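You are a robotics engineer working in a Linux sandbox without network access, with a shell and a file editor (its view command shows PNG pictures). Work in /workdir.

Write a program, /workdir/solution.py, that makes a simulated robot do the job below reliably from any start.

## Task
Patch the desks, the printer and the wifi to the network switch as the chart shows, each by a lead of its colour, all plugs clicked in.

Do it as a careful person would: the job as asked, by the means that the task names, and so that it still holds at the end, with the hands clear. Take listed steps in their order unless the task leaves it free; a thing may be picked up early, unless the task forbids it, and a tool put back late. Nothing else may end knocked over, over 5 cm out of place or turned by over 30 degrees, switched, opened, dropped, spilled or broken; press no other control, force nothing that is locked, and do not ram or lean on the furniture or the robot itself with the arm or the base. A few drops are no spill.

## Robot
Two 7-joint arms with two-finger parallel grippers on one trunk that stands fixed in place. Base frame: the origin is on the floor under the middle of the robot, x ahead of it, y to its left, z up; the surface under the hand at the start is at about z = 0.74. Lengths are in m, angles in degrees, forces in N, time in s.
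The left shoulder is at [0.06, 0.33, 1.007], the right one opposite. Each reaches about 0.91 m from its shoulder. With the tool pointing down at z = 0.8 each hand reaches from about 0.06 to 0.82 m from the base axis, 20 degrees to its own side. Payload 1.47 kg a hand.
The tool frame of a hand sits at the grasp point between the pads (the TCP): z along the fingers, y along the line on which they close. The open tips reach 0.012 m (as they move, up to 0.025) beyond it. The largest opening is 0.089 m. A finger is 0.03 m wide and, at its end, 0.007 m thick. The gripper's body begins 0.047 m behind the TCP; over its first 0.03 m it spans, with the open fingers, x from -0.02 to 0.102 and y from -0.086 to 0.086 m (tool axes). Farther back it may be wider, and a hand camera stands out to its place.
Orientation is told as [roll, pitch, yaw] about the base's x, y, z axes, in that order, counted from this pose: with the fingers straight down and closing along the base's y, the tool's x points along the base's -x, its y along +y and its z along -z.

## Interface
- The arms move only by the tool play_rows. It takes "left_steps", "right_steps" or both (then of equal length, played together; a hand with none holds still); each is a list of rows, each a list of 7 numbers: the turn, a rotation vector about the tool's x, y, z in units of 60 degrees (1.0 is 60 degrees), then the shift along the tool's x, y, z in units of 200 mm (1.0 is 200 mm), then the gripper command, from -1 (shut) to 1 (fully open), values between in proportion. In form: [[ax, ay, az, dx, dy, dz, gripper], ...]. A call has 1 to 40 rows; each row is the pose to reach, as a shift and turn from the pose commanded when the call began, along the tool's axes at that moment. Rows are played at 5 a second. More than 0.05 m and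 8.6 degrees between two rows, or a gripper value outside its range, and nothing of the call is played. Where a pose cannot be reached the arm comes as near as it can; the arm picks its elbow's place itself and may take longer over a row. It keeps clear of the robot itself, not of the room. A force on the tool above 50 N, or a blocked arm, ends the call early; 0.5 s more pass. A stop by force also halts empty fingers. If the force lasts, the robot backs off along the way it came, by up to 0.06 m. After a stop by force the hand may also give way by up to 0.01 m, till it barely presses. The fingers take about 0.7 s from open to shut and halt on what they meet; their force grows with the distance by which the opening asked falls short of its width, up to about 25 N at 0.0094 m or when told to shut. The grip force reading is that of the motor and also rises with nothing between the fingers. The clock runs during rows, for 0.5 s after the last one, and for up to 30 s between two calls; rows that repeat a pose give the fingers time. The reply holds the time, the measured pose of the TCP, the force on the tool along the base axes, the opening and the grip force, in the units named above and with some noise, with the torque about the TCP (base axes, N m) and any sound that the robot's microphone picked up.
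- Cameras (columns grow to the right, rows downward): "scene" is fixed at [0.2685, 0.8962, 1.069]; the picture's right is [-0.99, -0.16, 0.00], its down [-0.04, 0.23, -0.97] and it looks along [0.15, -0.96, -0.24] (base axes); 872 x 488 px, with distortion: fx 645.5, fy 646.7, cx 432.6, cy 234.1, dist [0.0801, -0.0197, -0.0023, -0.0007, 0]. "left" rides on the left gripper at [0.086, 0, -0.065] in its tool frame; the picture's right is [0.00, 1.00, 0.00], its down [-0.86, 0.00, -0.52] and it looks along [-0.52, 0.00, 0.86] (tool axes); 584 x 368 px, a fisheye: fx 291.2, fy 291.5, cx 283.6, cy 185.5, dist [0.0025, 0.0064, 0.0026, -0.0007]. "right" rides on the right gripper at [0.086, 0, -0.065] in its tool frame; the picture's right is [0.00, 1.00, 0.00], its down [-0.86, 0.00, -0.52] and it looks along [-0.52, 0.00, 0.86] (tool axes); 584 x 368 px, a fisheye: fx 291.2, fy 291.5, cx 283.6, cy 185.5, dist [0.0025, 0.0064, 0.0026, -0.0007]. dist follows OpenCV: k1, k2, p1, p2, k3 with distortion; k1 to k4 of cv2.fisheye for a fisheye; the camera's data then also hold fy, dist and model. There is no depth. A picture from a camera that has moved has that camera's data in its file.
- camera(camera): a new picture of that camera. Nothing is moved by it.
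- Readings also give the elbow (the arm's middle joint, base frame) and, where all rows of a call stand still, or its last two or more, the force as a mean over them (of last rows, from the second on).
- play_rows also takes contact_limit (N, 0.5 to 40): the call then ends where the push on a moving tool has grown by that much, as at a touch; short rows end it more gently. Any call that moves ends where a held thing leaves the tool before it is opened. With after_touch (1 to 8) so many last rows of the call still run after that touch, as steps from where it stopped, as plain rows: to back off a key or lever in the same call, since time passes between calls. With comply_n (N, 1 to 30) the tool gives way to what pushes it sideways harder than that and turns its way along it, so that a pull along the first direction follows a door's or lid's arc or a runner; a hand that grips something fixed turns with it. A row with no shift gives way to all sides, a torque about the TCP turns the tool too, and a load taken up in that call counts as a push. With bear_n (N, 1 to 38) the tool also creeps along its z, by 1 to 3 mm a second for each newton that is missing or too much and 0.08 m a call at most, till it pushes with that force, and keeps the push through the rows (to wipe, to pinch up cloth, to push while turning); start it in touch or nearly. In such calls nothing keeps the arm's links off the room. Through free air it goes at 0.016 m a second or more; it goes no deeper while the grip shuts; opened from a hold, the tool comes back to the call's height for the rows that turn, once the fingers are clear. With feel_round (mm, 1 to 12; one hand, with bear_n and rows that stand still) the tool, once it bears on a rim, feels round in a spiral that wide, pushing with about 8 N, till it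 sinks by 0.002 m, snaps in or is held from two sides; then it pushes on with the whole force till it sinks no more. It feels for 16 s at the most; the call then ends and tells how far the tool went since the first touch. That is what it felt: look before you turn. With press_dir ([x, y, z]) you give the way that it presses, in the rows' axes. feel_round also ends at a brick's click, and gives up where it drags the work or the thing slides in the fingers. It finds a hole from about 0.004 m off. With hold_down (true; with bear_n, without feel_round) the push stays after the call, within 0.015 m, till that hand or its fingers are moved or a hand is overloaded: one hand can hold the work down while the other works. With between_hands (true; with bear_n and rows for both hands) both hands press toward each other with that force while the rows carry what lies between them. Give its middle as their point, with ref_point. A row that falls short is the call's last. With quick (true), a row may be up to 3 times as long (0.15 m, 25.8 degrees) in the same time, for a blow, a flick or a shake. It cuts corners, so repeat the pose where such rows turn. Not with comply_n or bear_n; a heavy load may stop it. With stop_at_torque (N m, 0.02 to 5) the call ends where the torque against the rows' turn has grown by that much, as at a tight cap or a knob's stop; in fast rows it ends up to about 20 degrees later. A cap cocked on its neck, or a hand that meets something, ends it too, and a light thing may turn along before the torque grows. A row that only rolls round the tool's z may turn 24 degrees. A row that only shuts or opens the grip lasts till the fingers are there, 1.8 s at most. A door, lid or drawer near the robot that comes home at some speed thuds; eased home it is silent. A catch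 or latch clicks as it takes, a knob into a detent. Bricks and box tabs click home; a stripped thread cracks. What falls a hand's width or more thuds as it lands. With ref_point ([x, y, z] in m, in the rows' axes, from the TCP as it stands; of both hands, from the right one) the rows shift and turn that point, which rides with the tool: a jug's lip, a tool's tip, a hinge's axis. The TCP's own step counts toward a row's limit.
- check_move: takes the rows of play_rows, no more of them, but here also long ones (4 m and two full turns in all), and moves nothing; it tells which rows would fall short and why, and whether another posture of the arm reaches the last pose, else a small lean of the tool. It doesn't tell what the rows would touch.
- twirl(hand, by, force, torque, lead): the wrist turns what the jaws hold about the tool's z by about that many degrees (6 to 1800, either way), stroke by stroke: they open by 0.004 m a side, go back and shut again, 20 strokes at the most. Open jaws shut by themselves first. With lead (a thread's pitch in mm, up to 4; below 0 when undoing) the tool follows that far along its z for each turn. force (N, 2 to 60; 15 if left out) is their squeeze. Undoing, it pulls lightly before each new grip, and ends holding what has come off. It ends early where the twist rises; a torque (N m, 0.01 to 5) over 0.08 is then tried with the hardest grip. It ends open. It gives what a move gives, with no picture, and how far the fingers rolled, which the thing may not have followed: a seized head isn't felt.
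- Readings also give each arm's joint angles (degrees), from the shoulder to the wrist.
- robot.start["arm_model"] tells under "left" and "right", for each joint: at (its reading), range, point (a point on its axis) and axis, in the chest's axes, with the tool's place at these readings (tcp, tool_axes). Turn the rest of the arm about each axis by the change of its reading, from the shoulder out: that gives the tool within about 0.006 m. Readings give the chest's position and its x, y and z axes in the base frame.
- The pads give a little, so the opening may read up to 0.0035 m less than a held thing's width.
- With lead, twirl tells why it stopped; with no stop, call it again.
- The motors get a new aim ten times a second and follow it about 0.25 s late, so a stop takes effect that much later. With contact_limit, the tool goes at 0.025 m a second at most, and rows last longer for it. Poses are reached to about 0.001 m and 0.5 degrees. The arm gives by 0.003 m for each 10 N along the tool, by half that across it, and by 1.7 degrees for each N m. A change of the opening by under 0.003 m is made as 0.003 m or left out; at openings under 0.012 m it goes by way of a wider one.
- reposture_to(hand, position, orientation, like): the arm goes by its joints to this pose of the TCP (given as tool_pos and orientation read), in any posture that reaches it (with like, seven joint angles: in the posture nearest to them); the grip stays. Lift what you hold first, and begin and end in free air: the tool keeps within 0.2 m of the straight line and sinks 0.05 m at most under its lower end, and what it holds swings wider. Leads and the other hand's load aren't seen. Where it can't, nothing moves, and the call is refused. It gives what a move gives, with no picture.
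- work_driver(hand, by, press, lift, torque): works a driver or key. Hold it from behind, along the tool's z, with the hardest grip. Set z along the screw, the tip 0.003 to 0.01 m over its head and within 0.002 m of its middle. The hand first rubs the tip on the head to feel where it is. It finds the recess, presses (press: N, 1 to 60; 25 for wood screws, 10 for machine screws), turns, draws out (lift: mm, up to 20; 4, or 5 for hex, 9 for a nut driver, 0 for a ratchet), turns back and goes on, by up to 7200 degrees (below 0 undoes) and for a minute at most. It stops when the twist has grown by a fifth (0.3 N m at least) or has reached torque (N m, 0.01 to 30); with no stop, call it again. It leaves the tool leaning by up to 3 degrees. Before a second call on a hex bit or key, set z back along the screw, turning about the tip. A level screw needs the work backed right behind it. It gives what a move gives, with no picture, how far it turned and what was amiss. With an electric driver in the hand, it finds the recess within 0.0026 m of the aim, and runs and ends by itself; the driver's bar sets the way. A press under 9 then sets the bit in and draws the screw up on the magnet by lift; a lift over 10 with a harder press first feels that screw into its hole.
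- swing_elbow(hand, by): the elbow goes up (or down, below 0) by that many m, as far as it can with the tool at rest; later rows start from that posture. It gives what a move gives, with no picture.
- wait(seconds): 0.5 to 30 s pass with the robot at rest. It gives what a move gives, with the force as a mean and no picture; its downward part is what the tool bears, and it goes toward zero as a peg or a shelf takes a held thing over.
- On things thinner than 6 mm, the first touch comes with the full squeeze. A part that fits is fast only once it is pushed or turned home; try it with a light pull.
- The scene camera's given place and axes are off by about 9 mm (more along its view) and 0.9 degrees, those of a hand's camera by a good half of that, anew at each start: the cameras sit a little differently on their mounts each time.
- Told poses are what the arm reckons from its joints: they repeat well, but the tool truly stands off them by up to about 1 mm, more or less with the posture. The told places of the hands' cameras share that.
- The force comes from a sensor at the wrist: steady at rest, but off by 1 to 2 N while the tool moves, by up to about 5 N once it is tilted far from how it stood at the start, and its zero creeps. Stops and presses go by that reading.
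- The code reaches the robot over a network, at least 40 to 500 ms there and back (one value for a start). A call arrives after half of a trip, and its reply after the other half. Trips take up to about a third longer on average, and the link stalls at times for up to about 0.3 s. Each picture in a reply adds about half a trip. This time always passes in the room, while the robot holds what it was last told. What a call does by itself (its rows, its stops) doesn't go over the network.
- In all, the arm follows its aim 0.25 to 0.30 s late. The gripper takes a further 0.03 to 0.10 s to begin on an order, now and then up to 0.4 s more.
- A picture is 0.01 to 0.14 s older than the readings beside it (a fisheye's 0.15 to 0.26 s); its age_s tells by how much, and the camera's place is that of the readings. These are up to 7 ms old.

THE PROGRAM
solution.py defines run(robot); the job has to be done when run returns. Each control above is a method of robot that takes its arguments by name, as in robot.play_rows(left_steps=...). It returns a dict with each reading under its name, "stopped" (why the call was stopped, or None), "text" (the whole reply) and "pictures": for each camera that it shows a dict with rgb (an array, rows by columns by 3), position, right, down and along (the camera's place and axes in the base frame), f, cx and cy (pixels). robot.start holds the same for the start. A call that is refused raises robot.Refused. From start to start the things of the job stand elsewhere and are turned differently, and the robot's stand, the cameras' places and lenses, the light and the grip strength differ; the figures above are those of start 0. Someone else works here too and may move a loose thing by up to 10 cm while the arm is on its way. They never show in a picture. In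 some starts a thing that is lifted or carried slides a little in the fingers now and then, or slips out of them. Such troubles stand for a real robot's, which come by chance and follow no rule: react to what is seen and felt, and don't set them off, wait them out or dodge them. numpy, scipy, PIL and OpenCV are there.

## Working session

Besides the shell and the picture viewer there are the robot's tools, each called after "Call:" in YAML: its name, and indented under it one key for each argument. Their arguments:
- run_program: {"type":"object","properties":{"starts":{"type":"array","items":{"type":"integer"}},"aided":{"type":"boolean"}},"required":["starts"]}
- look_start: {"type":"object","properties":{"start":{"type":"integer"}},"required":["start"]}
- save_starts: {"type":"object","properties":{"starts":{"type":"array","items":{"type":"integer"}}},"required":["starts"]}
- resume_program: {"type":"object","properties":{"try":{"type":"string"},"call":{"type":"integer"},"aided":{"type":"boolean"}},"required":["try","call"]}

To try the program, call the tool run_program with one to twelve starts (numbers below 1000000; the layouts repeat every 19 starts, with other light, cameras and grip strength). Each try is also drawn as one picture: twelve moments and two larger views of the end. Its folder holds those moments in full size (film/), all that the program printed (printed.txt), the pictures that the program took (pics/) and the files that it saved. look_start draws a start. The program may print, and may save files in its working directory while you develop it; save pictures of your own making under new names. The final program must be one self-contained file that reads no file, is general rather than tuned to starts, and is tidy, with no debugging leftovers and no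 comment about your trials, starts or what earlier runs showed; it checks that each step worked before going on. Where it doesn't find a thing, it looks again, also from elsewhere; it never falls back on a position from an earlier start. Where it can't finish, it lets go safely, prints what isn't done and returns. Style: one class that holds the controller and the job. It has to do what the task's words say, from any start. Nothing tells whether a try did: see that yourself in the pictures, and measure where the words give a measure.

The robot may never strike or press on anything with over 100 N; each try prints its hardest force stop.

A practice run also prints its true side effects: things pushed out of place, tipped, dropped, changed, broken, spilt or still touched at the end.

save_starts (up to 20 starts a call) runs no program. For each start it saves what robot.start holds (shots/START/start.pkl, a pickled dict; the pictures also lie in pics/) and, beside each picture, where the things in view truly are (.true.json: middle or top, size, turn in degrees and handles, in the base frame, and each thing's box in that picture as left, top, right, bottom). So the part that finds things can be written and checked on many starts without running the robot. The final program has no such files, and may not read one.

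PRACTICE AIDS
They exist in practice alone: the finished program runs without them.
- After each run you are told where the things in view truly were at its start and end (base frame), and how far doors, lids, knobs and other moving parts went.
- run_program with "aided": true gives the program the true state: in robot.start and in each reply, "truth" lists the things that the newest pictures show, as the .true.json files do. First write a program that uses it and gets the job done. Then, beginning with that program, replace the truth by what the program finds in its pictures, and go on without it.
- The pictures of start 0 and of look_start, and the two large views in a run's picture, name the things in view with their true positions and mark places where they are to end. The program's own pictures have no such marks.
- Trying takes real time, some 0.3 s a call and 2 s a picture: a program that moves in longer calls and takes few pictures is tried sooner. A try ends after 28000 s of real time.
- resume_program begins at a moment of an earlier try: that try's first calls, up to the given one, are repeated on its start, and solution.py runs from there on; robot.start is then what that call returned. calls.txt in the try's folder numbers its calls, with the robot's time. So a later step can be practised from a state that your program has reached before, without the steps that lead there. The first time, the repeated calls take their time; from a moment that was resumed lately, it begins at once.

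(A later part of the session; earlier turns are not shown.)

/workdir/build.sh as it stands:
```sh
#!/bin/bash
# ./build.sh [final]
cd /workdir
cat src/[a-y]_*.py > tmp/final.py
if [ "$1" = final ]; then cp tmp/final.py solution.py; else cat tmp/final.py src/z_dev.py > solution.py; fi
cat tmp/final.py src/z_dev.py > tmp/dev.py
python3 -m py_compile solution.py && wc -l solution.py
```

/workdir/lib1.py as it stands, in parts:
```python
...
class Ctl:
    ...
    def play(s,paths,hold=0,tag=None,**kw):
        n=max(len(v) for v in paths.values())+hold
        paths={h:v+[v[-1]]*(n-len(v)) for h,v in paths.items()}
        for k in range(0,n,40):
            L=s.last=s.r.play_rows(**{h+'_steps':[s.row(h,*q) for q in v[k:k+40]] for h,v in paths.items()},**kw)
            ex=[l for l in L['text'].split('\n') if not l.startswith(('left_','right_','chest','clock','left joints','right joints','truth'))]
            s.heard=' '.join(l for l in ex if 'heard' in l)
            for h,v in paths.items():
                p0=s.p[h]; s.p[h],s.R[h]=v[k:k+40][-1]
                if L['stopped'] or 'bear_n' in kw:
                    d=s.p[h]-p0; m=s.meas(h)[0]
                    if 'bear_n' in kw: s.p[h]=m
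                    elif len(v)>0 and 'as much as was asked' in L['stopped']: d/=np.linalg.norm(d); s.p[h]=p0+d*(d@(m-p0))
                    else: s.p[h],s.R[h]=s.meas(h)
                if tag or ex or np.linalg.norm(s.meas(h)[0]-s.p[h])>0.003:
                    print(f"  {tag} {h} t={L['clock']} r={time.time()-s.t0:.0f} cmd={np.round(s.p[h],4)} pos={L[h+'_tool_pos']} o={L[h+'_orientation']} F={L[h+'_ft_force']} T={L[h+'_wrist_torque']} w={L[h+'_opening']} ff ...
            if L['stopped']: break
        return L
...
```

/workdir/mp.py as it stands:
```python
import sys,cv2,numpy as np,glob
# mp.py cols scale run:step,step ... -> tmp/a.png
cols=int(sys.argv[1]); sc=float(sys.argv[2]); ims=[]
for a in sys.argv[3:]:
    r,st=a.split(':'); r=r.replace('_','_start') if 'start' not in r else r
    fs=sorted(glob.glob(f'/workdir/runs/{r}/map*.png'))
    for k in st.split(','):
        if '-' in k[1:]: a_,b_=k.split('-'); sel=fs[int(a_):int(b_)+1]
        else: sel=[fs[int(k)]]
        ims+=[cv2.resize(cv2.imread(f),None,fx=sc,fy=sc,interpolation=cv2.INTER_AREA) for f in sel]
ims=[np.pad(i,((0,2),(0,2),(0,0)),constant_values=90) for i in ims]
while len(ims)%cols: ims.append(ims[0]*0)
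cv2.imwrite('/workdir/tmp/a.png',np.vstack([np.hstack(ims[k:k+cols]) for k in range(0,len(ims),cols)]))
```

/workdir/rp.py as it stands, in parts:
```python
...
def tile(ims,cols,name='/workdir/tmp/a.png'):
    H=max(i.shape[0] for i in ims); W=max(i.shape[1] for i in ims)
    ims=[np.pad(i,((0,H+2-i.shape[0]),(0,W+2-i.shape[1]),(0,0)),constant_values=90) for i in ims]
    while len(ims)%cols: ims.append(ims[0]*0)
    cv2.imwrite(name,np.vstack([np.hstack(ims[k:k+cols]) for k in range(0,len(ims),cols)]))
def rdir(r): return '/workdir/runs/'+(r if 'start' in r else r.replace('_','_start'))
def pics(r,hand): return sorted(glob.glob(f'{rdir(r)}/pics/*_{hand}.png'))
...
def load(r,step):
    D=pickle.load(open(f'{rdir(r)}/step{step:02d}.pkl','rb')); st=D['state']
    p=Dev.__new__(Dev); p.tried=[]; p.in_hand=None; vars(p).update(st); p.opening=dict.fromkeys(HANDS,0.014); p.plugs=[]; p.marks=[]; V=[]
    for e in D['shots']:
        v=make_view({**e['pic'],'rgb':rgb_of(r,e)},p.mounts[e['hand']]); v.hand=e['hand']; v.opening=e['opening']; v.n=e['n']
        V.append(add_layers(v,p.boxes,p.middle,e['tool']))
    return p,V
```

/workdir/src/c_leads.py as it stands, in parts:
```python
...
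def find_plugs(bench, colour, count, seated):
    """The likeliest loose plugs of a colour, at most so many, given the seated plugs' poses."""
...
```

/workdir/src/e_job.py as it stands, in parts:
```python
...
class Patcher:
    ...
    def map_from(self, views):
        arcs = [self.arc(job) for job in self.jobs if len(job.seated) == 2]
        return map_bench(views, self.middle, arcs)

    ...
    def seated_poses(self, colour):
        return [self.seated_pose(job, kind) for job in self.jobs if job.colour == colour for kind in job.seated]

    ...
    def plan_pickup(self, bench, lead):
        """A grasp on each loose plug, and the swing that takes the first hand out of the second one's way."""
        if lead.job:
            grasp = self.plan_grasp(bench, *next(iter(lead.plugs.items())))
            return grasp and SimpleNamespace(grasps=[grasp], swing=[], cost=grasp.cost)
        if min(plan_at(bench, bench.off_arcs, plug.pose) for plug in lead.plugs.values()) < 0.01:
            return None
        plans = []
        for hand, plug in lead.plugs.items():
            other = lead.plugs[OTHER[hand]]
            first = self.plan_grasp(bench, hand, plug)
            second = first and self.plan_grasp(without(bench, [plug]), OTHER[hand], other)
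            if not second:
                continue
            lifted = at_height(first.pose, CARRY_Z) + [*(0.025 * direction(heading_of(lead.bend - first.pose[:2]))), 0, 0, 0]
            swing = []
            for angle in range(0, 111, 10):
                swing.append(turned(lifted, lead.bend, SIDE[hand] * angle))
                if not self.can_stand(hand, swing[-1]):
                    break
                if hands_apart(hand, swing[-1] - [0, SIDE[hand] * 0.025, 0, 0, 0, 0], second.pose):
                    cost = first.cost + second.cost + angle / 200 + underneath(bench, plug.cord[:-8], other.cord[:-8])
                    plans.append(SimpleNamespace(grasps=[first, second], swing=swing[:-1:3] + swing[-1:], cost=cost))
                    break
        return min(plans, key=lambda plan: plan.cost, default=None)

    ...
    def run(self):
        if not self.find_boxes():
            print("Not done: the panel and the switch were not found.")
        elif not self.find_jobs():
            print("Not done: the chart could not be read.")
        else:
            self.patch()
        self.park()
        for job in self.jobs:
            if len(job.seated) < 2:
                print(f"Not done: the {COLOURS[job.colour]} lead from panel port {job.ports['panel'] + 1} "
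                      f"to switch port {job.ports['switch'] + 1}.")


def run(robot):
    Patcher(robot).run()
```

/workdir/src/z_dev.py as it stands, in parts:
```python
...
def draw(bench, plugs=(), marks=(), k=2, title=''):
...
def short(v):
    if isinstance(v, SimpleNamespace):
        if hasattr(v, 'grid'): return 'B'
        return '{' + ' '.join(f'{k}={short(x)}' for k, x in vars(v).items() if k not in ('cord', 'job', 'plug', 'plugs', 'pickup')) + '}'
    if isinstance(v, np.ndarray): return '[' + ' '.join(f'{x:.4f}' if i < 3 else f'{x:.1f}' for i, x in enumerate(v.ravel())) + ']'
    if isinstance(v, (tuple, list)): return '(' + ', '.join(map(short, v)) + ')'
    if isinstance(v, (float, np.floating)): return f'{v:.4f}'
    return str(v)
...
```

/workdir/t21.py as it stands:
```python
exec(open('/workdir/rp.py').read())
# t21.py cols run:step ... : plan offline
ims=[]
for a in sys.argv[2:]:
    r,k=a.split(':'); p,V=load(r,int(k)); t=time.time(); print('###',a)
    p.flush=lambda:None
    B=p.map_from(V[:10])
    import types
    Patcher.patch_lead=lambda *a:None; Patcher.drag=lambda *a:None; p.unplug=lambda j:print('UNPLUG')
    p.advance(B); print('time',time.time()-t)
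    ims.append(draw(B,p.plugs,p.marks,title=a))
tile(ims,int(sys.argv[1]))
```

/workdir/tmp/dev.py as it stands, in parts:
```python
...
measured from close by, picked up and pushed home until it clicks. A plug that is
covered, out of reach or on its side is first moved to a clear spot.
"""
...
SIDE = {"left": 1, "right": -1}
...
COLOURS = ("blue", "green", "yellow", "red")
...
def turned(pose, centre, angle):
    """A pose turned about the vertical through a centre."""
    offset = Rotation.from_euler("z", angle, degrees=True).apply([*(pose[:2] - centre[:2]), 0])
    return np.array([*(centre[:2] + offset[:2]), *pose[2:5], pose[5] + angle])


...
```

View /workdir/tmp/a.png

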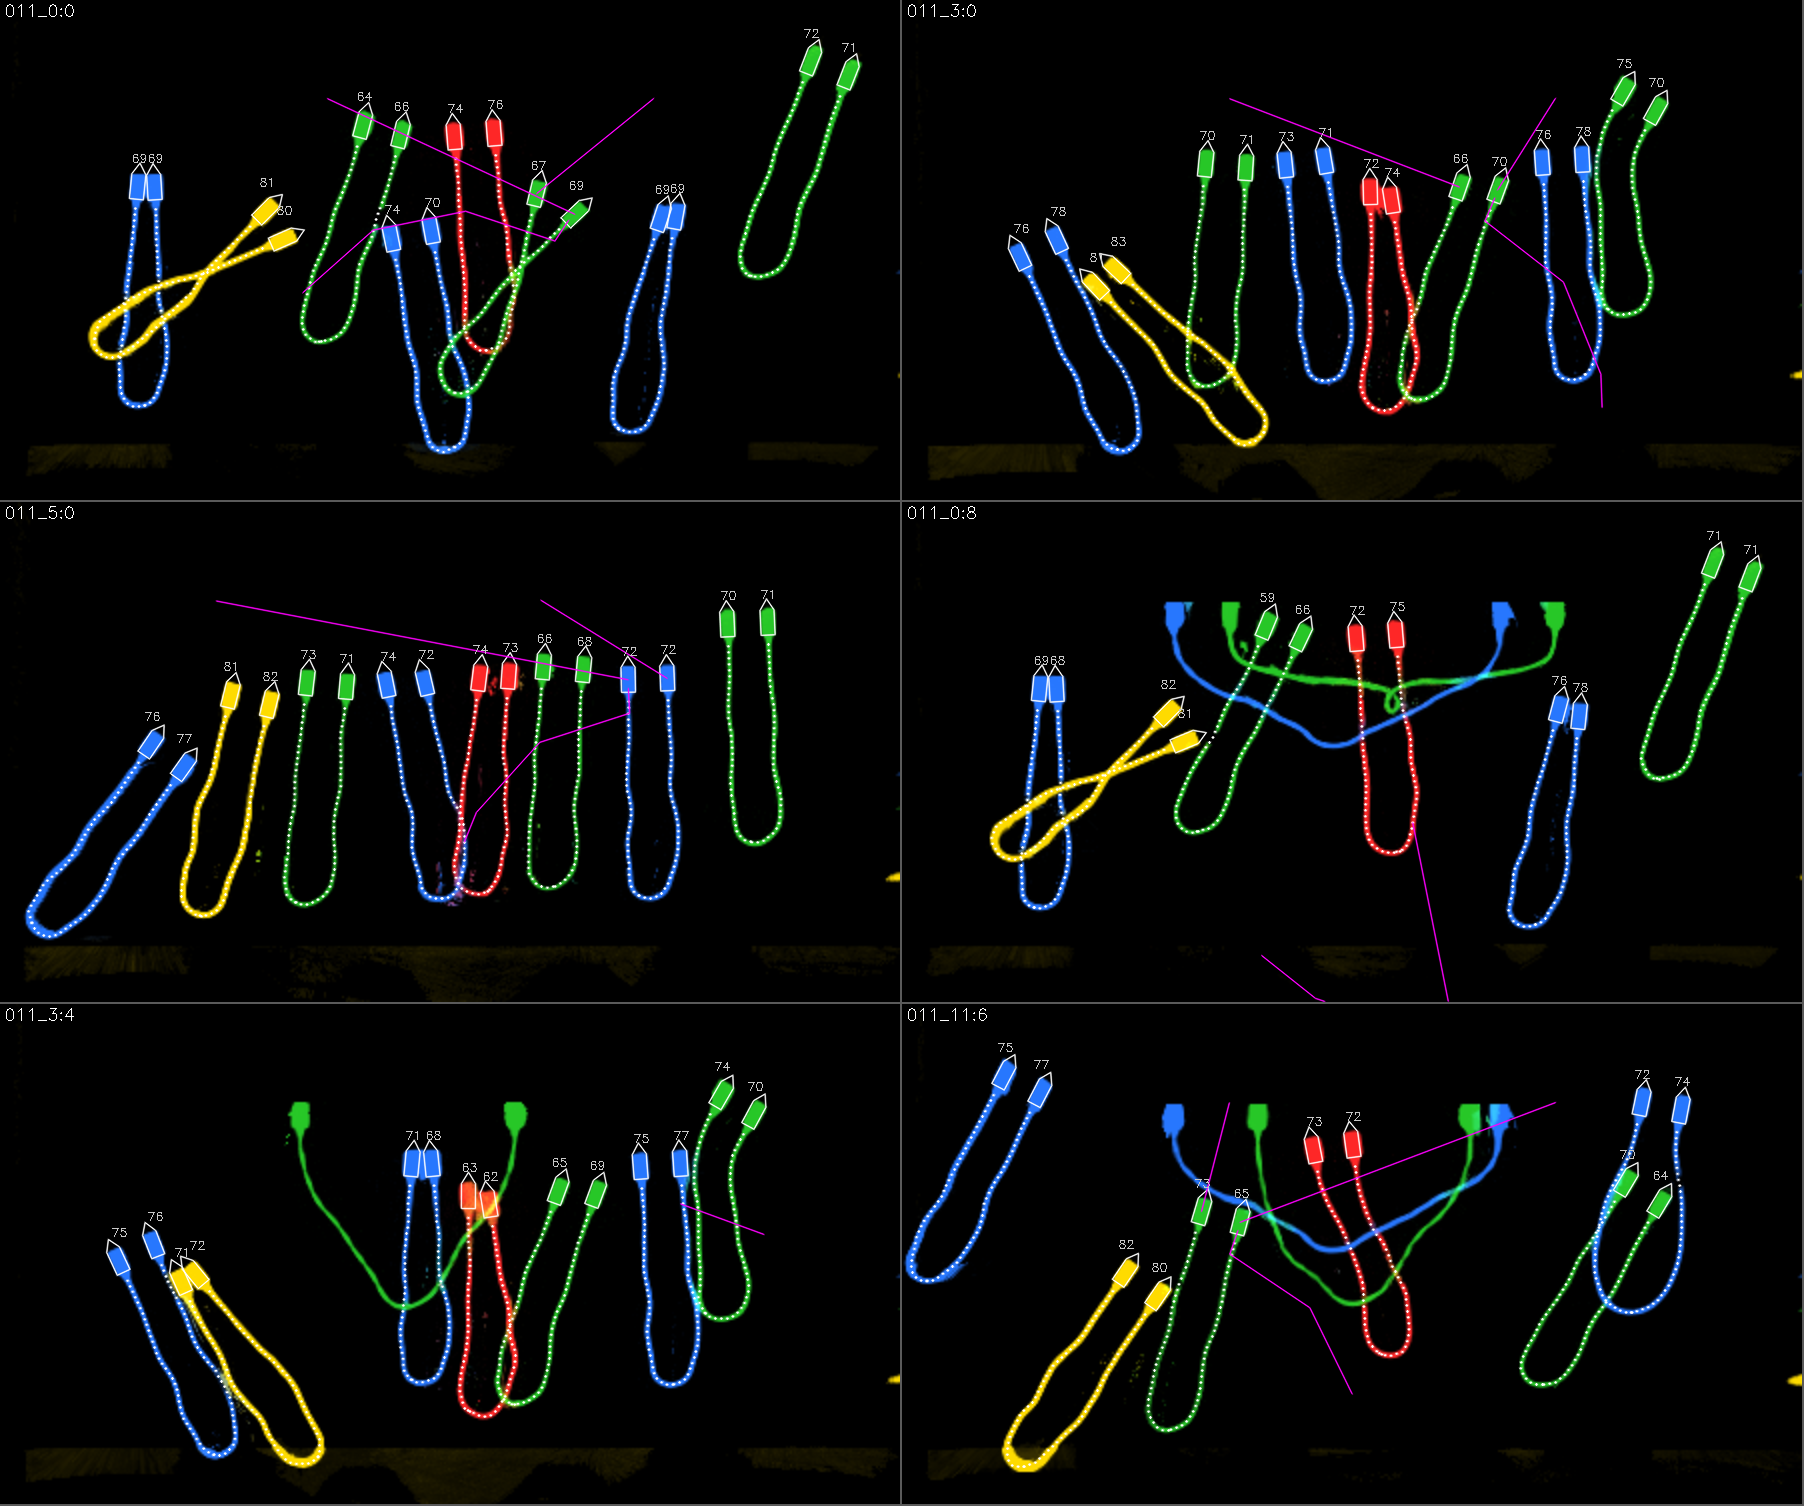

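```bash
cd /workdir && python3 - <<'E'
s=open('src/e_job.py').read()
s=s.replace("swing.append(turned(lifted, lead.bend, SIDE[hand] * angle))","swing.append(turned(lifted, lead.bend, SIDE[hand] * angle) - [0, 0, 0, 0, 0, 0.7 * SIDE[hand] * angle])")
open('src/e_job.py','w').write(s)
E
cat > sm.py <<'E'
import sys,re
# sm.py run[:a:b]  one line per step
for arg in sys.argv[1:]:
    r,*rg=arg.split(':'); T=open('/workdir/runs/'+r.replace('_','_start')+'/out.txt').read(); print('#####',r)
    S=T.split('== step ')[1:]
    if rg: S=S[int(rg[0] or 0):int(rg[1]) if len(rg)>1 and rg[1] else None]
    for s in S:
        k=s.split()[0]; o=[k,'s'+re.search(r'seated=(\d+)',s)[1]]
        o+=['miss:'+c[0] for c in re.findall(r'pairs (\w+) False',s)]
        for l in s.split('\n'):
            if m:=re.search(r"PATCH (\w)\w+ \{'panel': (\d)",l): o.append('PATCH'+m[1].upper()+m[2])
            if m:=re.search(r'DRAG (\w+) (\w)\w+ \{hold=\{hand=(\w)\w+ pose=\[(\S+) (\S+).*index=(\d+).*\[(\S+) (\S+) \S+ \S+ \S+ (\S+)\]\) cost=(\S{3})',l): o.append(f'{m[1]}{m[2].upper()} {m[3]}k{m[6]}({float(m[4]):.2f},{float(m[5]):.2f})>({float(m[7]):.2f},{float(m[8]):.2f},{float(m[9]):.0f})c{m[10]}')
            if m:=re.search(r'> pick B \{hand=(\w).* flip=(\S+).*colour=\d pose=\[(\S+) (\S+) (\S+) \S+ \S+ (\S+)\]',l): o.append(m[1].upper()+('F' if m[2]!='0' else '')+f'({float(m[3]):.2f},{float(m[4]):.2f},z{float(m[5])*1000-740:.0f},h{float(m[6]):.0f})')
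            if m:=re.search(r'< take (\S+)',l): o.append(f'w{float(m[1])*1000:.1f}')
            if m:=re.search(r'< (pick|push_home|insert|present|advance) False',l): o.append('NO'+m[1])
            if '< pick_partner None' in l: o.append('NOpartner')
            if '< insert True' in l: o.append('ok')
            if m:=re.search(r'> (unplug|lay_aside|rescue)',l): o.append(m[1].upper())
            if 'left the tool' in l: o.append('SLIP')
            elif 'stopped' in l and 'as much as' not in l: o.append('STOP['+l.split('stopped')[1][:70]+']')
            elif 'stopped' in l and 'cl=3' not in l: o.append('snag')
            if m:=re.search(r'heard: (\w+)',l):
                if m[1]!='snap': o.append(m[1].upper())
            if 'out of reach' in l or 'could not' in l: o.append('SHORT')
            if 'REFUSED' in l or 'leant' in l: o.append(l[-90:])
            if 'Error' in l or l.startswith('END'): o.append(l[:80])
        print(' '.join(o))
E
python3 t21.py 2 011_5:0 011_3:4 2>&1 | grep "PATCH\|DRAG\|rror" | cut -c1-600; echo 6 > limit.txt; ./build.sh
```

```text
  PATCH blue {'panel': 0, 'switch': 2} {grasps=({hand=left flip=0 pose=[0.5605 -0.0802 0.7680 0.0 0.0 1.2] opening=0.0280 back=0.0085 depth=0.0040 cost=0.0386}, {hand=right flip=0 pose=[0.5620 -0.1194 0.7671 0.0 0.0 2.3] opening=0.0280 back=0.0085 depth=0.0040 cost=0.0406}) swing=([0.5355 -0.0815 0.8550 0.0 0.0 1.2], [0.5065 0.0085 0.8550 0.0 0.0 10.2], [0.4363 0.0718 0.8550 0.0 0.0 19.2]) cost=0.3792}
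  DRAG shift blue {hold={hand=right pose=[0.5465 -0.1814 0.7650 0.0 0.0 6.8] opening=0.0140 index=3 cost=0.7934} route=([0.5465 -0.1814 0.8550 0.0 0.0 6.8], [0.5160 -0.2650 0.8550 0.0 0.0 -30.9]) cost=1.0513}
1438 solution.py
```

Call:
run_program:
  starts: [0,3,5,8,11,14]

```text
start 0: the program ran to its end; ended at 551 s after 250 calls; force stops 0; side effects: none; picture: runs/012_start0/film.png
truly, at the start (base frame, m): blue patch lead middle [0.292, 0.064, 0.743]; blue plug middle [0.411, 0.107, 0.746], turned -79.0 degrees; blue plug middle [0.419, 0.068, 0.746], turned -79.0 degrees; blue patch lead middle [0.31, -0.146, 0.743]; blue plug middle [0.432, -0.162, 0.746], turned -107.0 degrees; blue plug middle [0.434, -0.178, 0.746], turned -100.0 degrees; blue patch lead middle [0.338, 0.355, 0.743]; blue plug middle [0.463, 0.361, 0.746], turned -94.0 degrees; blue plug middle [0.463, 0.343, 0.746], turned -88.0 degrees; green patch lead middle [0.34, 0.0, 0.748]; green plug middle [0.457, -0.039, 0.747], turned 77.0 degrees; green plug middle [0.435, -0.078, 0.746], turned 45.0 degrees; green patch lead middle [0.399, 0.152, 0.743]; green plug middle [0.524, 0.135, 0.746], turned -104.0 degrees; green plug middle [0.514, 0.096, 0.746], turned -104.0 degrees; green patch lead middle [0.463, -0.289, 0.743]
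truly, at the end (base frame, m): blue patch lead middle [0.297, 0.055, 0.743]; blue plug middle [0.417, 0.095, 0.746], turned -79.0 degrees; blue plug middle [0.421, 0.068, 0.746], turned -75.0 degrees; blue patch lead middle [0.31, -0.146, 0.743]; blue plug middle [0.432, -0.162, 0.746], turned -107.0 degrees; blue plug middle [0.434, -0.178, 0.746], turned -100.0 degrees; blue patch lead middle [0.338, 0.355, 0.743]; blue plug middle [0.463, 0.362, 0.746], turned -94.0 degrees; blue plug middle [0.463, 0.345, 0.746], turned -87.0 degrees; green patch lead middle [0.313, 0.362, 0.75]; green plug middle [0.433, 0.408, 0.747], turned -82.0 degrees; green plug middle [0.441, 0.324, 0.747], turned -97.0 degrees; green patch lead middle [0.399, 0.152, 0.743]; green plug middle [0.524, 0.135, 0.746], turned -104.0 degrees; green plug middle [0.514, 0.096, 0.746], turned -104.0 degrees; green patch lead middle [0.463, -0.289, 0.743]
END steps=6 seated=0 t=550.3 real=881 cpu=59

start 3: the program ran to its end; ended at 452 s after 257 calls; force stops 0; side effects: none; picture: runs/012_start3/film.png
truly, at the start (base frame, m): blue patch lead middle [0.462, 0.081, 0.743]; blue plug middle [0.585, 0.116, 0.746], turned -83.0 degrees; blue plug middle [0.589, 0.077, 0.746], turned -80.0 degrees; blue patch lead middle [0.463, -0.17, 0.743]; blue plug middle [0.587, -0.141, 0.746], turned -86.0 degrees; blue plug middle [0.59, -0.181, 0.746], turned -86.0 degrees; blue patch lead middle [0.387, 0.311, 0.743]; blue plug middle [0.493, 0.382, 0.746], turned -65.0 degrees; blue plug middle [0.51, 0.345, 0.746], turned -65.0 degrees; green patch lead middle [0.442, -0.04, 0.744]; green plug middle [0.562, -0.061, 0.746], turned -110.0 degrees; green plug middle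 [0.56, -0.098, 0.746], turned -110.0 degrees; green patch lead middle [0.459, 0.185, 0.743]; green plug middle [0.586, 0.195, 0.746], turned -95.0 degrees; green plug middle [0.582, 0.155, 0.746], turned -93.0 degrees; green patch lead middle [0.528, -0.219, 0.743]
truly, at the end (base frame, m): blue patch lead middle [0.465, 0.083, 0.743]; blue plug middle [0.585, 0.116, 0.746], turned -83.0 degrees; blue plug middle [0.592, 0.092, 0.746], turned -77.0 degrees; blue patch lead middle [0.357, -0.157, 0.744]; blue plug middle [0.491, -0.127, 0.746], turned 117.0 degrees; blue plug middle [0.405, -0.023, 0.746], turned 150.0 degrees; blue patch lead middle [0.387, 0.311, 0.743]; blue plug middle [0.493, 0.382, 0.746], turned -65.0 degrees; blue plug middle [0.51, 0.345, 0.746], turned -65.0 degrees; green patch lead middle [0.55, 0.007, 0.764]; green plug middle [0.638, 0.171, 0.78], turned -88.0 degrees; green plug middle [0.639, -0.154, 0.78], turned -90.0 degrees; green patch lead middle [0.459, 0.185, 0.743]; green plug middle [0.586, 0.195, 0.746], turned -95.0 degrees; green plug middle [0.582, 0.155, 0.746], turned -93.0 degrees; green patch lead middle [0.528, -0.22, 0.743]
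END steps=6 seated=2 t=451.8 real=743 cpu=58

start 5: the program ran to its end; ended at 460 s after 249 calls; force stops 0; side effects: none; picture: runs/012_start5/film.png
truly, at the start (base frame, m): blue patch lead middle [0.444, 0.12, 0.744]; blue plug middle [0.566, 0.164, 0.746], turned -79.0 degrees; blue plug middle [0.568, 0.125, 0.746], turned -78.0 degrees; blue patch lead middle [0.447, -0.102, 0.743]; blue plug middle [0.572, -0.078, 0.746], turned -88.0 degrees; blue plug middle [0.573, -0.118, 0.746], turned -88.0 degrees; blue patch lead middle [0.394, 0.454, 0.743]; blue plug middle [0.507, 0.397, 0.746], turned -125.0 degrees; blue plug middle [0.484, 0.364, 0.746], turned -126.0 degrees; green patch lead middle [0.458, -0.006, 0.743]; green plug middle [0.584, 0.007, 0.746], turned -94.0 degrees; green plug middle [0.582, -0.033, 0.746], turned -94.0 degrees; green patch lead middle [0.442, 0.235, 0.743]; green plug middle [0.569, 0.242, 0.746], turned -96.0 degrees; green plug middle [0.565, 0.202, 0.746], turned -96.0 degrees; green patch lead middle [0.503, -0.204, 0.743]
truly, at the end (base frame, m): blue patch lead middle [0.447, 0.119, 0.744]; blue plug middle [0.569, 0.161, 0.746], turned -78.0 degrees; blue plug middle [0.569, 0.125, 0.746], turned -77.0 degrees; blue patch lead middle [0.392, -0.119, 0.745]; blue plug middle [0.521, -0.144, 0.747], turned 78.0 degrees; blue plug middle [0.399, -0.252, 0.746], turned 3.0 degrees; blue patch lead middle [0.394, 0.454, 0.743]; blue plug middle [0.507, 0.397, 0.746], turned -125.0 degrees; blue plug middle [0.484, 0.364, 0.746], turned -126.0 degrees; green patch lead middle [0.371, 0.03, 0.743]; green plug middle [0.354, 0.188, 0.746], turned -5.0 degrees; green plug middle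 [0.532, 0.024, 0.746], turned -83.0 degrees; green patch lead middle [0.442, 0.235, 0.743]; green plug middle [0.569, 0.242, 0.746], turned -96.0 degrees; green plug middle [0.565, 0.202, 0.746], turned -96.0 degrees; green patch lead middle [0.503, -0.204, 0.743]
END steps=6 seated=0 t=459.8 real=692 cpu=59

start 8: the program ran to its end; ended at 788 s after 448 calls; force stops 0; side effects: net yellow lead7 is still touched; picture: runs/012_start8/film.png
truly, at the start (base frame, m): blue patch lead middle [0.291, 0.147, 0.743]; blue plug middle [0.415, 0.181, 0.746], turned -83.0 degrees; blue plug middle [0.416, 0.126, 0.746], turned -90.0 degrees; blue patch lead middle [0.449, -0.272, 0.743]; blue plug middle [0.553, -0.199, 0.746], turned -64.0 degrees; blue plug middle [0.57, -0.235, 0.746], turned -64.0 degrees; blue patch lead middle [0.377, 0.349, 0.743]; blue plug middle [0.486, 0.414, 0.746], turned -68.0 degrees; blue plug middle [0.501, 0.377, 0.746], turned -68.0 degrees; green patch lead middle [0.311, 0.017, 0.747]; green plug middle [0.435, -0.017, 0.747], turned -114.0 degrees; green plug middle [0.414, -0.056, 0.747], turned -116.0 degrees; green patch lead middle [0.365, 0.128, 0.744]; green plug middle [0.488, 0.161, 0.746], turned -81.0 degrees; green plug middle [0.491, 0.122, 0.746], turned -85.0 degrees; green patch lead middle [0.307, -0.151, 0.743]
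truly, at the end (base frame, m): blue patch lead middle [0.279, 0.129, 0.745]; blue plug middle [0.423, 0.18, 0.746], turned -80.0 degrees; blue plug middle [0.351, 0.0, 0.747], turned -137.0 degrees; blue patch lead middle [0.449, -0.272, 0.743]; blue plug middle [0.553, -0.199, 0.746], turned -64.0 degrees; blue plug middle [0.57, -0.235, 0.746], turned -64.0 degrees; blue patch lead middle [0.377, 0.349, 0.743]; blue plug middle [0.486, 0.414, 0.746], turned -68.0 degrees; blue plug middle [0.501, 0.377, 0.746], turned -68.0 degrees; green patch lead middle [0.449, 0.059, 0.764]; green plug middle [0.538, 0.221, 0.78], turned -89.0 degrees; green plug middle [0.538, -0.104, 0.78], turned -92.0 degrees; green patch lead middle [0.329, 0.119, 0.744]; green plug middle [0.45, 0.158, 0.746], turned -81.0 degrees; green plug middle [0.456, 0.115, 0.746], turned -82.0 degrees; green patch lead middle [0.307, -0.156, 0.743]
END steps=6 seated=2 t=787.5 real=1499 cpu=57

start 11: the program ran to its end; ended at 641 s after 331 calls; force stops 0; side effects: none; picture: runs/012_start11/film.png
truly, at the start (base frame, m): blue patch lead middle [0.292, 0.146, 0.743]; blue plug middle [0.414, 0.113, 0.746], turned -114.0 degrees; blue plug middle [0.397, 0.076, 0.746], turned -114.0 degrees; blue patch lead middle [0.427, -0.24, 0.745]; blue plug middle [0.552, -0.242, 0.746], turned -101.0 degrees; blue plug middle [0.544, -0.281, 0.746], turned -101.0 degrees; blue patch lead middle [0.458, 0.434, 0.743]; blue plug middle [0.578, 0.395, 0.746], turned -117.0 degrees; blue plug middle [0.561, 0.36, 0.746], turned -117.0 degrees; green patch lead middle [0.303, -0.081, 0.743]; green plug middle [0.43, -0.062, 0.746], turned -88.0 degrees; green plug middle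 [0.428, -0.102, 0.746], turned -92.0 degrees; green patch lead middle [0.316, 0.211, 0.743]; green plug middle [0.443, 0.198, 0.746], turned -105.0 degrees; green plug middle [0.432, 0.159, 0.746], turned -105.0 degrees; green patch lead middle [0.356, -0.175, 0.743]
truly, at the end (base frame, m): blue patch lead middle [0.45, 0.064, 0.765]; blue plug middle [0.538, 0.227, 0.78], turned -89.0 degrees; blue plug middle [0.538, -0.099, 0.78], turned -90.0 degrees; blue patch lead middle [0.427, -0.24, 0.745]; blue plug middle [0.552, -0.242, 0.746], turned -101.0 degrees; blue plug middle [0.544, -0.281, 0.746], turned -101.0 degrees; blue patch lead middle [0.458, 0.434, 0.743]; blue plug middle [0.578, 0.395, 0.746], turned -117.0 degrees; blue plug middle [0.561, 0.36, 0.746], turned -117.0 degrees; green patch lead middle [0.451, 0.008, 0.762]; green plug middle [0.538, 0.171, 0.78], turned -89.0 degrees; green plug middle [0.538, -0.154, 0.78], turned -90.0 degrees; green patch lead middle [0.331, 0.246, 0.745]; green plug middle [0.435, 0.177, 0.746], turned -129.0 degrees; green plug middle [0.44, 0.19, 0.759], turned -111.0 degrees; green patch lead middle [0.356, -0.175, 0.743]
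END steps=6 seated=4 t=640.8 real=1092 cpu=61

start 14: the program ran to its end; ended at 553 s after 264 calls; force stops 0; side effects: none; picture: runs/012_start14/film.png
truly, at the start (base frame, m): blue patch lead middle [0.348, 0.092, 0.743]; blue plug middle [0.473, 0.116, 0.746], turned -88.0 degrees; blue plug middle [0.474, 0.076, 0.746], turned -88.0 degrees; blue patch lead middle [0.346, -0.171, 0.743]; blue plug middle [0.469, -0.141, 0.746], turned -85.0 degrees; blue plug middle [0.473, -0.181, 0.746], turned -85.0 degrees; blue patch lead middle [0.332, 0.354, 0.743]; blue plug middle [0.458, 0.355, 0.746], turned -98.0 degrees; blue plug middle [0.453, 0.315, 0.746], turned -98.0 degrees; green patch lead middle [0.316, -0.105, 0.743]; green plug middle [0.429, -0.048, 0.746], turned -72.0 degrees; green plug middle [0.442, -0.086, 0.746], turned -72.0 degrees; green patch lead middle [0.328, 0.184, 0.743]; green plug middle [0.455, 0.194, 0.746], turned -95.0 degrees; green plug middle [0.451, 0.154, 0.746], turned -95.0 degrees; green patch lead middle [0.443, -0.283, 0.743]
truly, at the end (base frame, m): blue patch lead middle [0.348, 0.092, 0.743]; blue plug middle [0.473, 0.116, 0.746], turned -88.0 degrees; blue plug middle [0.474, 0.076, 0.746], turned -88.0 degrees; blue patch lead middle [0.341, -0.163, 0.743]; blue plug middle [0.46, -0.123, 0.746], turned -79.0 degrees; blue plug middle [0.469, -0.158, 0.746], turned -80.0 degrees; blue patch lead middle [0.332, 0.354, 0.743]; blue plug middle [0.458, 0.355, 0.746], turned -98.0 degrees; blue plug middle [0.453, 0.315, 0.746], turned -98.0 degrees; green patch lead middle [0.316, -0.105, 0.743]; green plug middle [0.429, -0.048, 0.746], turned -72.0 degrees; green plug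 middle [0.442, -0.086, 0.746], turned -72.0 degrees; green patch lead middle [0.328, 0.184, 0.743]; green plug middle [0.455, 0.194, 0.746], turned -95.0 degrees; green plug middle [0.451, 0.154, 0.746], turned -95.0 degrees; green patch lead middle [0.443, -0.283, 0.743]
END steps=6 seated=0 t=551.7 real=847 cpu=62
```

```bash
cd /workdir && python3 sm.py 012_0 012_3 012_5 012_8 012_11 012_14 | cut -c1-330; python3 mp.py 3 0.66 012_0:1,2,3 012_5:1,2,3 012_14:1,2,3
```

```text
##### 012_0
0 s0 PATCHG4 L(0.43,-0.08,z7,h-46) w14.4 NOpartner LAY_ASIDE
1 s0 PATCHG4 L(0.43,-0.08,z6,h-50) w14.4 NOpartner LAY_ASIDE
2 s0 shiftG lk3(0.41,-0.05)>(0.27,0.15,84)c1.2 w4.3
3 s0 PATCHG4 R(0.39,-0.02,z12,h-20) w12.5 NOpick LAY_ASIDE
4 s0 shiftG lk3(0.36,0.01)>(0.39,0.40,7)c1.9 w4.3
5 s0 PATCHB2 R(0.42,0.07,z6,h11) w14.4 NOpartner LAY_ASIDE
6 s0     if s.step >= int(open('/workdir/limit.txt').read()): raise KeyError('limit') KeyError: 'limit' END steps=6 seated=0 t=550.3 real=881 cpu=59
##### 012_3
0 s0 PATCHG4 R(0.56,-0.10,z8,h-20) w14.4 L(0.56,-0.06,z7,h-15) w14.4 ok ok
1 s2 drawB rk27(0.40,-0.15)>(0.29,-0.10,1)c0.6 w4.6
2 s2 PATCHB0 L(0.47,-0.11,z6,h-3) w14.4 NOpartner LAY_ASIDE
3 s2 shiftB rk3(0.44,-0.13)>(0.35,-0.17,-68)c0.6 w4.6
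4 s2 shiftB rk3(0.35,-0.17)>(0.36,-0.06,50)c1.3 w4.2
5 s2 shiftB rk3(0.40,-0.12)>(0.45,-0.15,30)c0.5 w4.6
6 s2     if s.step >= int(open('/workdir/limit.txt').read()): raise KeyError('limit') KeyError: 'limit' END steps=6 seated=2 t=451.8 real=743 cpu=58
##### 012_5
0 s0 PATCHB0 R(0.57,-0.12,z6,h1) w14.4 NOpartner LAY_ASIDE
1 s0 shiftB rk3(0.53,-0.13)>(0.37,-0.22,-88)c0.8 w4.3
2 s0 PATCHB0 L(0.52,-0.12,z6,h-6) w12.1 NOpick LAY_ASIDE
3 s0 PATCHG4 L(0.58,0.01,z6,h-3) w14.4 NOpartner LAY_ASIDE
4 s0 shiftG lk3(0.54,0.01)>(0.35,0.14,95)c1.2 w4.3
5 s0 PATCHG4 L(0.35,0.19,z6,h86) w14.4 NOpartner LAY_ASIDE
6 s0     if s.step >= int(open('/workdir/limit.txt').read()): raise KeyError('limit') KeyError: 'limit' END steps=6 seated=0 t=459.8 real=692 cpu=59
##### 012_8
0 s0 PATCHG4 L(0.43,-0.02,z6,h-24) w14.4 RF(0.40,-0.03,z6,h-37) w14.4 ok ok
1 s2 shiftY rk3(0.43,0.25)>(0.27,0.08,-83)c0.7 w4.3
2 s2 PATCHY6 R(0.27,0.04,z8,h-86) w14.4 L(0.44,0.26,z8,h6) w14.8 ok NOpush_home NOinsert LAY_ASIDE
3 s3 PATCHY6 L(0.30,0.10,z13,h100) w15.1 NOpush_home NOinsert LAY_ASIDE
4 s3 UNPLUG w14.4 POP LAY_ASIDE
5 s2 shiftB lk3(0.37,0.13)>(0.32,0.03,-45)c0.5 w4.3
6 s2     if s.step >= int(open('/workdir/limit.txt').read()): raise KeyError('limit') KeyError: 'limit' END steps=6 seated=2 t=787.5 real=1499 cpu=57
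##### 012_11
0 s0 PATCHG4 L(0.44,0.20,z6,h-16) w14.8 NOpartner LAY_ASIDE
1 s0 PATCHG4 R(0.43,0.17,z6,h-17) w14.3 NOpartner LAY_ASIDE
2 s0 miss:g PATCHG4 L(0.43,-0.06,z7,h3) w14.3 RF(0.40,-0.07,z7,h-13) w14.8 ok ok
3 s2 miss:g PATCHB2 L(0.41,0.11,z6,h-24) w14.3 R(0.40,0.08,z6,h-26) w14.8 ok NOpush_home NOinsert LAY_ASIDE
4 s3 PATCHB2 R(0.29,0.04,z7,h-84) w14.3 ok
5 s4 drawR lk26(0.33,0.03)>(0.20,-0.09,38)c1.1 w4.5
6 s4     if s.step >= int(open('/workdir/limit.txt').read()): raise KeyError('limit') KeyError: 'limit' END steps=6 seated=4 t=640.8 real=1092 cpu=61
##### 012_14
0 s0 PATCHB0 L(0.47,-0.14,z6,h4) w14.4 NOpartner LAY_ASIDE
1 s0 shiftB rk5(0.42,-0.17)>(0.42,-0.20,-4)c0.2 w4.3
2 s0 PATCHB0 L(0.46,-0.13,z7,h14) w14.4 NOpartner LAY_ASIDE
3 s0 PATCHB0 L(0.46,-0.13,z7,h12) w14.4 NOpartner LAY_ASIDE
4 s0 shiftB rk3(0.43,-0.16)>(0.43,-0.19,0)c0.0 w4.3
5 s0 PATCHB0 L(0.46,-0.12,z7,h14) w14.4 NOpartner LAY_ASIDE
6 s0     if s.step >= int(open('/workdir/limit.txt').read()): raise KeyError('limit') KeyError: 'limit' END steps=6 seated=0 t=551.7 real=847 cpu=62
```

View /workdir/tmp/a.png

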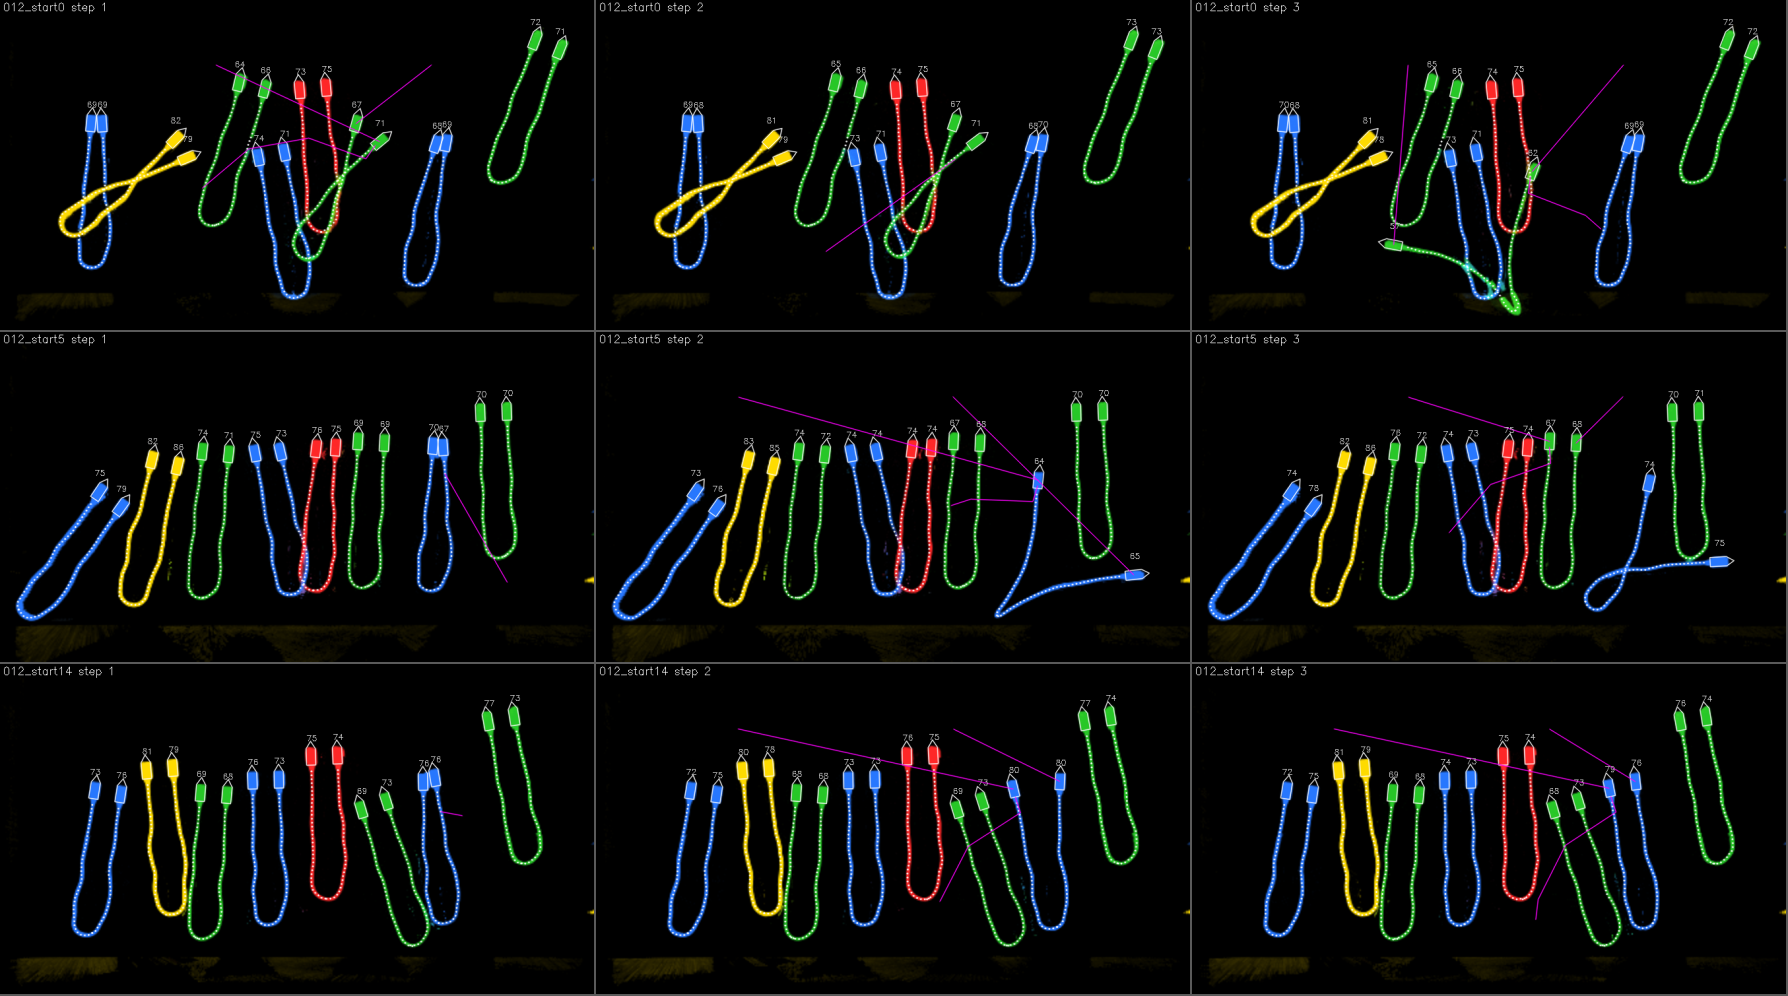

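```bash
cd /workdir && cat > mn.py <<'E'
exec(open('/workdir/rp.py').read())
# mn.py run:step ... mini views + mini map
ims=[]
for a in sys.argv[1:]:
    r,k=a.split(':'); p,V=load(r,int(k)); W=V[11:]; W=W[:4]
    B=p.map_from(W); T=open(rdir(r)+'/out.txt').read().split('== step ')[int(k)+1]
    import re; c=COLOURS.index(re.search(r'PATCH (\w+)',T)[1])
    P=find_plugs(B,c,3,p.seated_poses(c)); print(a,len(V),[short(q) for q in P])
    ims+=[cv2.resize(draw(B,P,title=a),None,fx=0.72,fy=0.72,interpolation=cv2.INTER_AREA)]+[np.uint8(v.rgb[:,:,::-1]) for v in (W[0],W[-1])]
tile(ims,3)
E
python3 mn.py 012_0:0 012_5:0 012_14:0 012_11:0
```

```text
012_0:0 15 ['{colour=1 pose=[0.4401 -0.0209 0.7458 0.0 -1.2 -32.4] score=0.7893}', '{colour=1 pose=[0.5111 0.0981 0.7459 0.0 0.2 -13.4] score=0.7221}', '{colour=1 pose=[0.5203 0.1363 0.7461 0.0 -0.5 -12.6] score=0.7170}']
012_5:0 15 ['{colour=0 pose=[0.4994 -0.1346 0.7461 0.0 0.7 11.6] score=0.8018}', '{colour=0 pose=[0.5636 0.1242 0.7463 0.0 2.7 14.3] score=0.7664}', '{colour=0 pose=[0.5608 0.1604 0.7494 0.0 3.2 13.9] score=0.7607}']
012_14:0 15 ['{colour=0 pose=[0.4237 -0.1494 0.7460 0.0 -0.6 -6.7] score=0.8664}', '{colour=0 pose=[0.4716 0.0781 0.7460 0.0 0.3 4.9] score=0.7720}']
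012_11:0 15 ['{colour=1 pose=[0.3845 0.2140 0.7468 0.0 -1.9 -27.4] score=0.7031}', '{colour=1 pose=[0.4272 -0.0605 0.7457 0.0 0.3 3.1] score=0.6522}', '{colour=1 pose=[0.4242 -0.0984 0.7466 0.0 4.7 -3.3] score=0.6177}']
```

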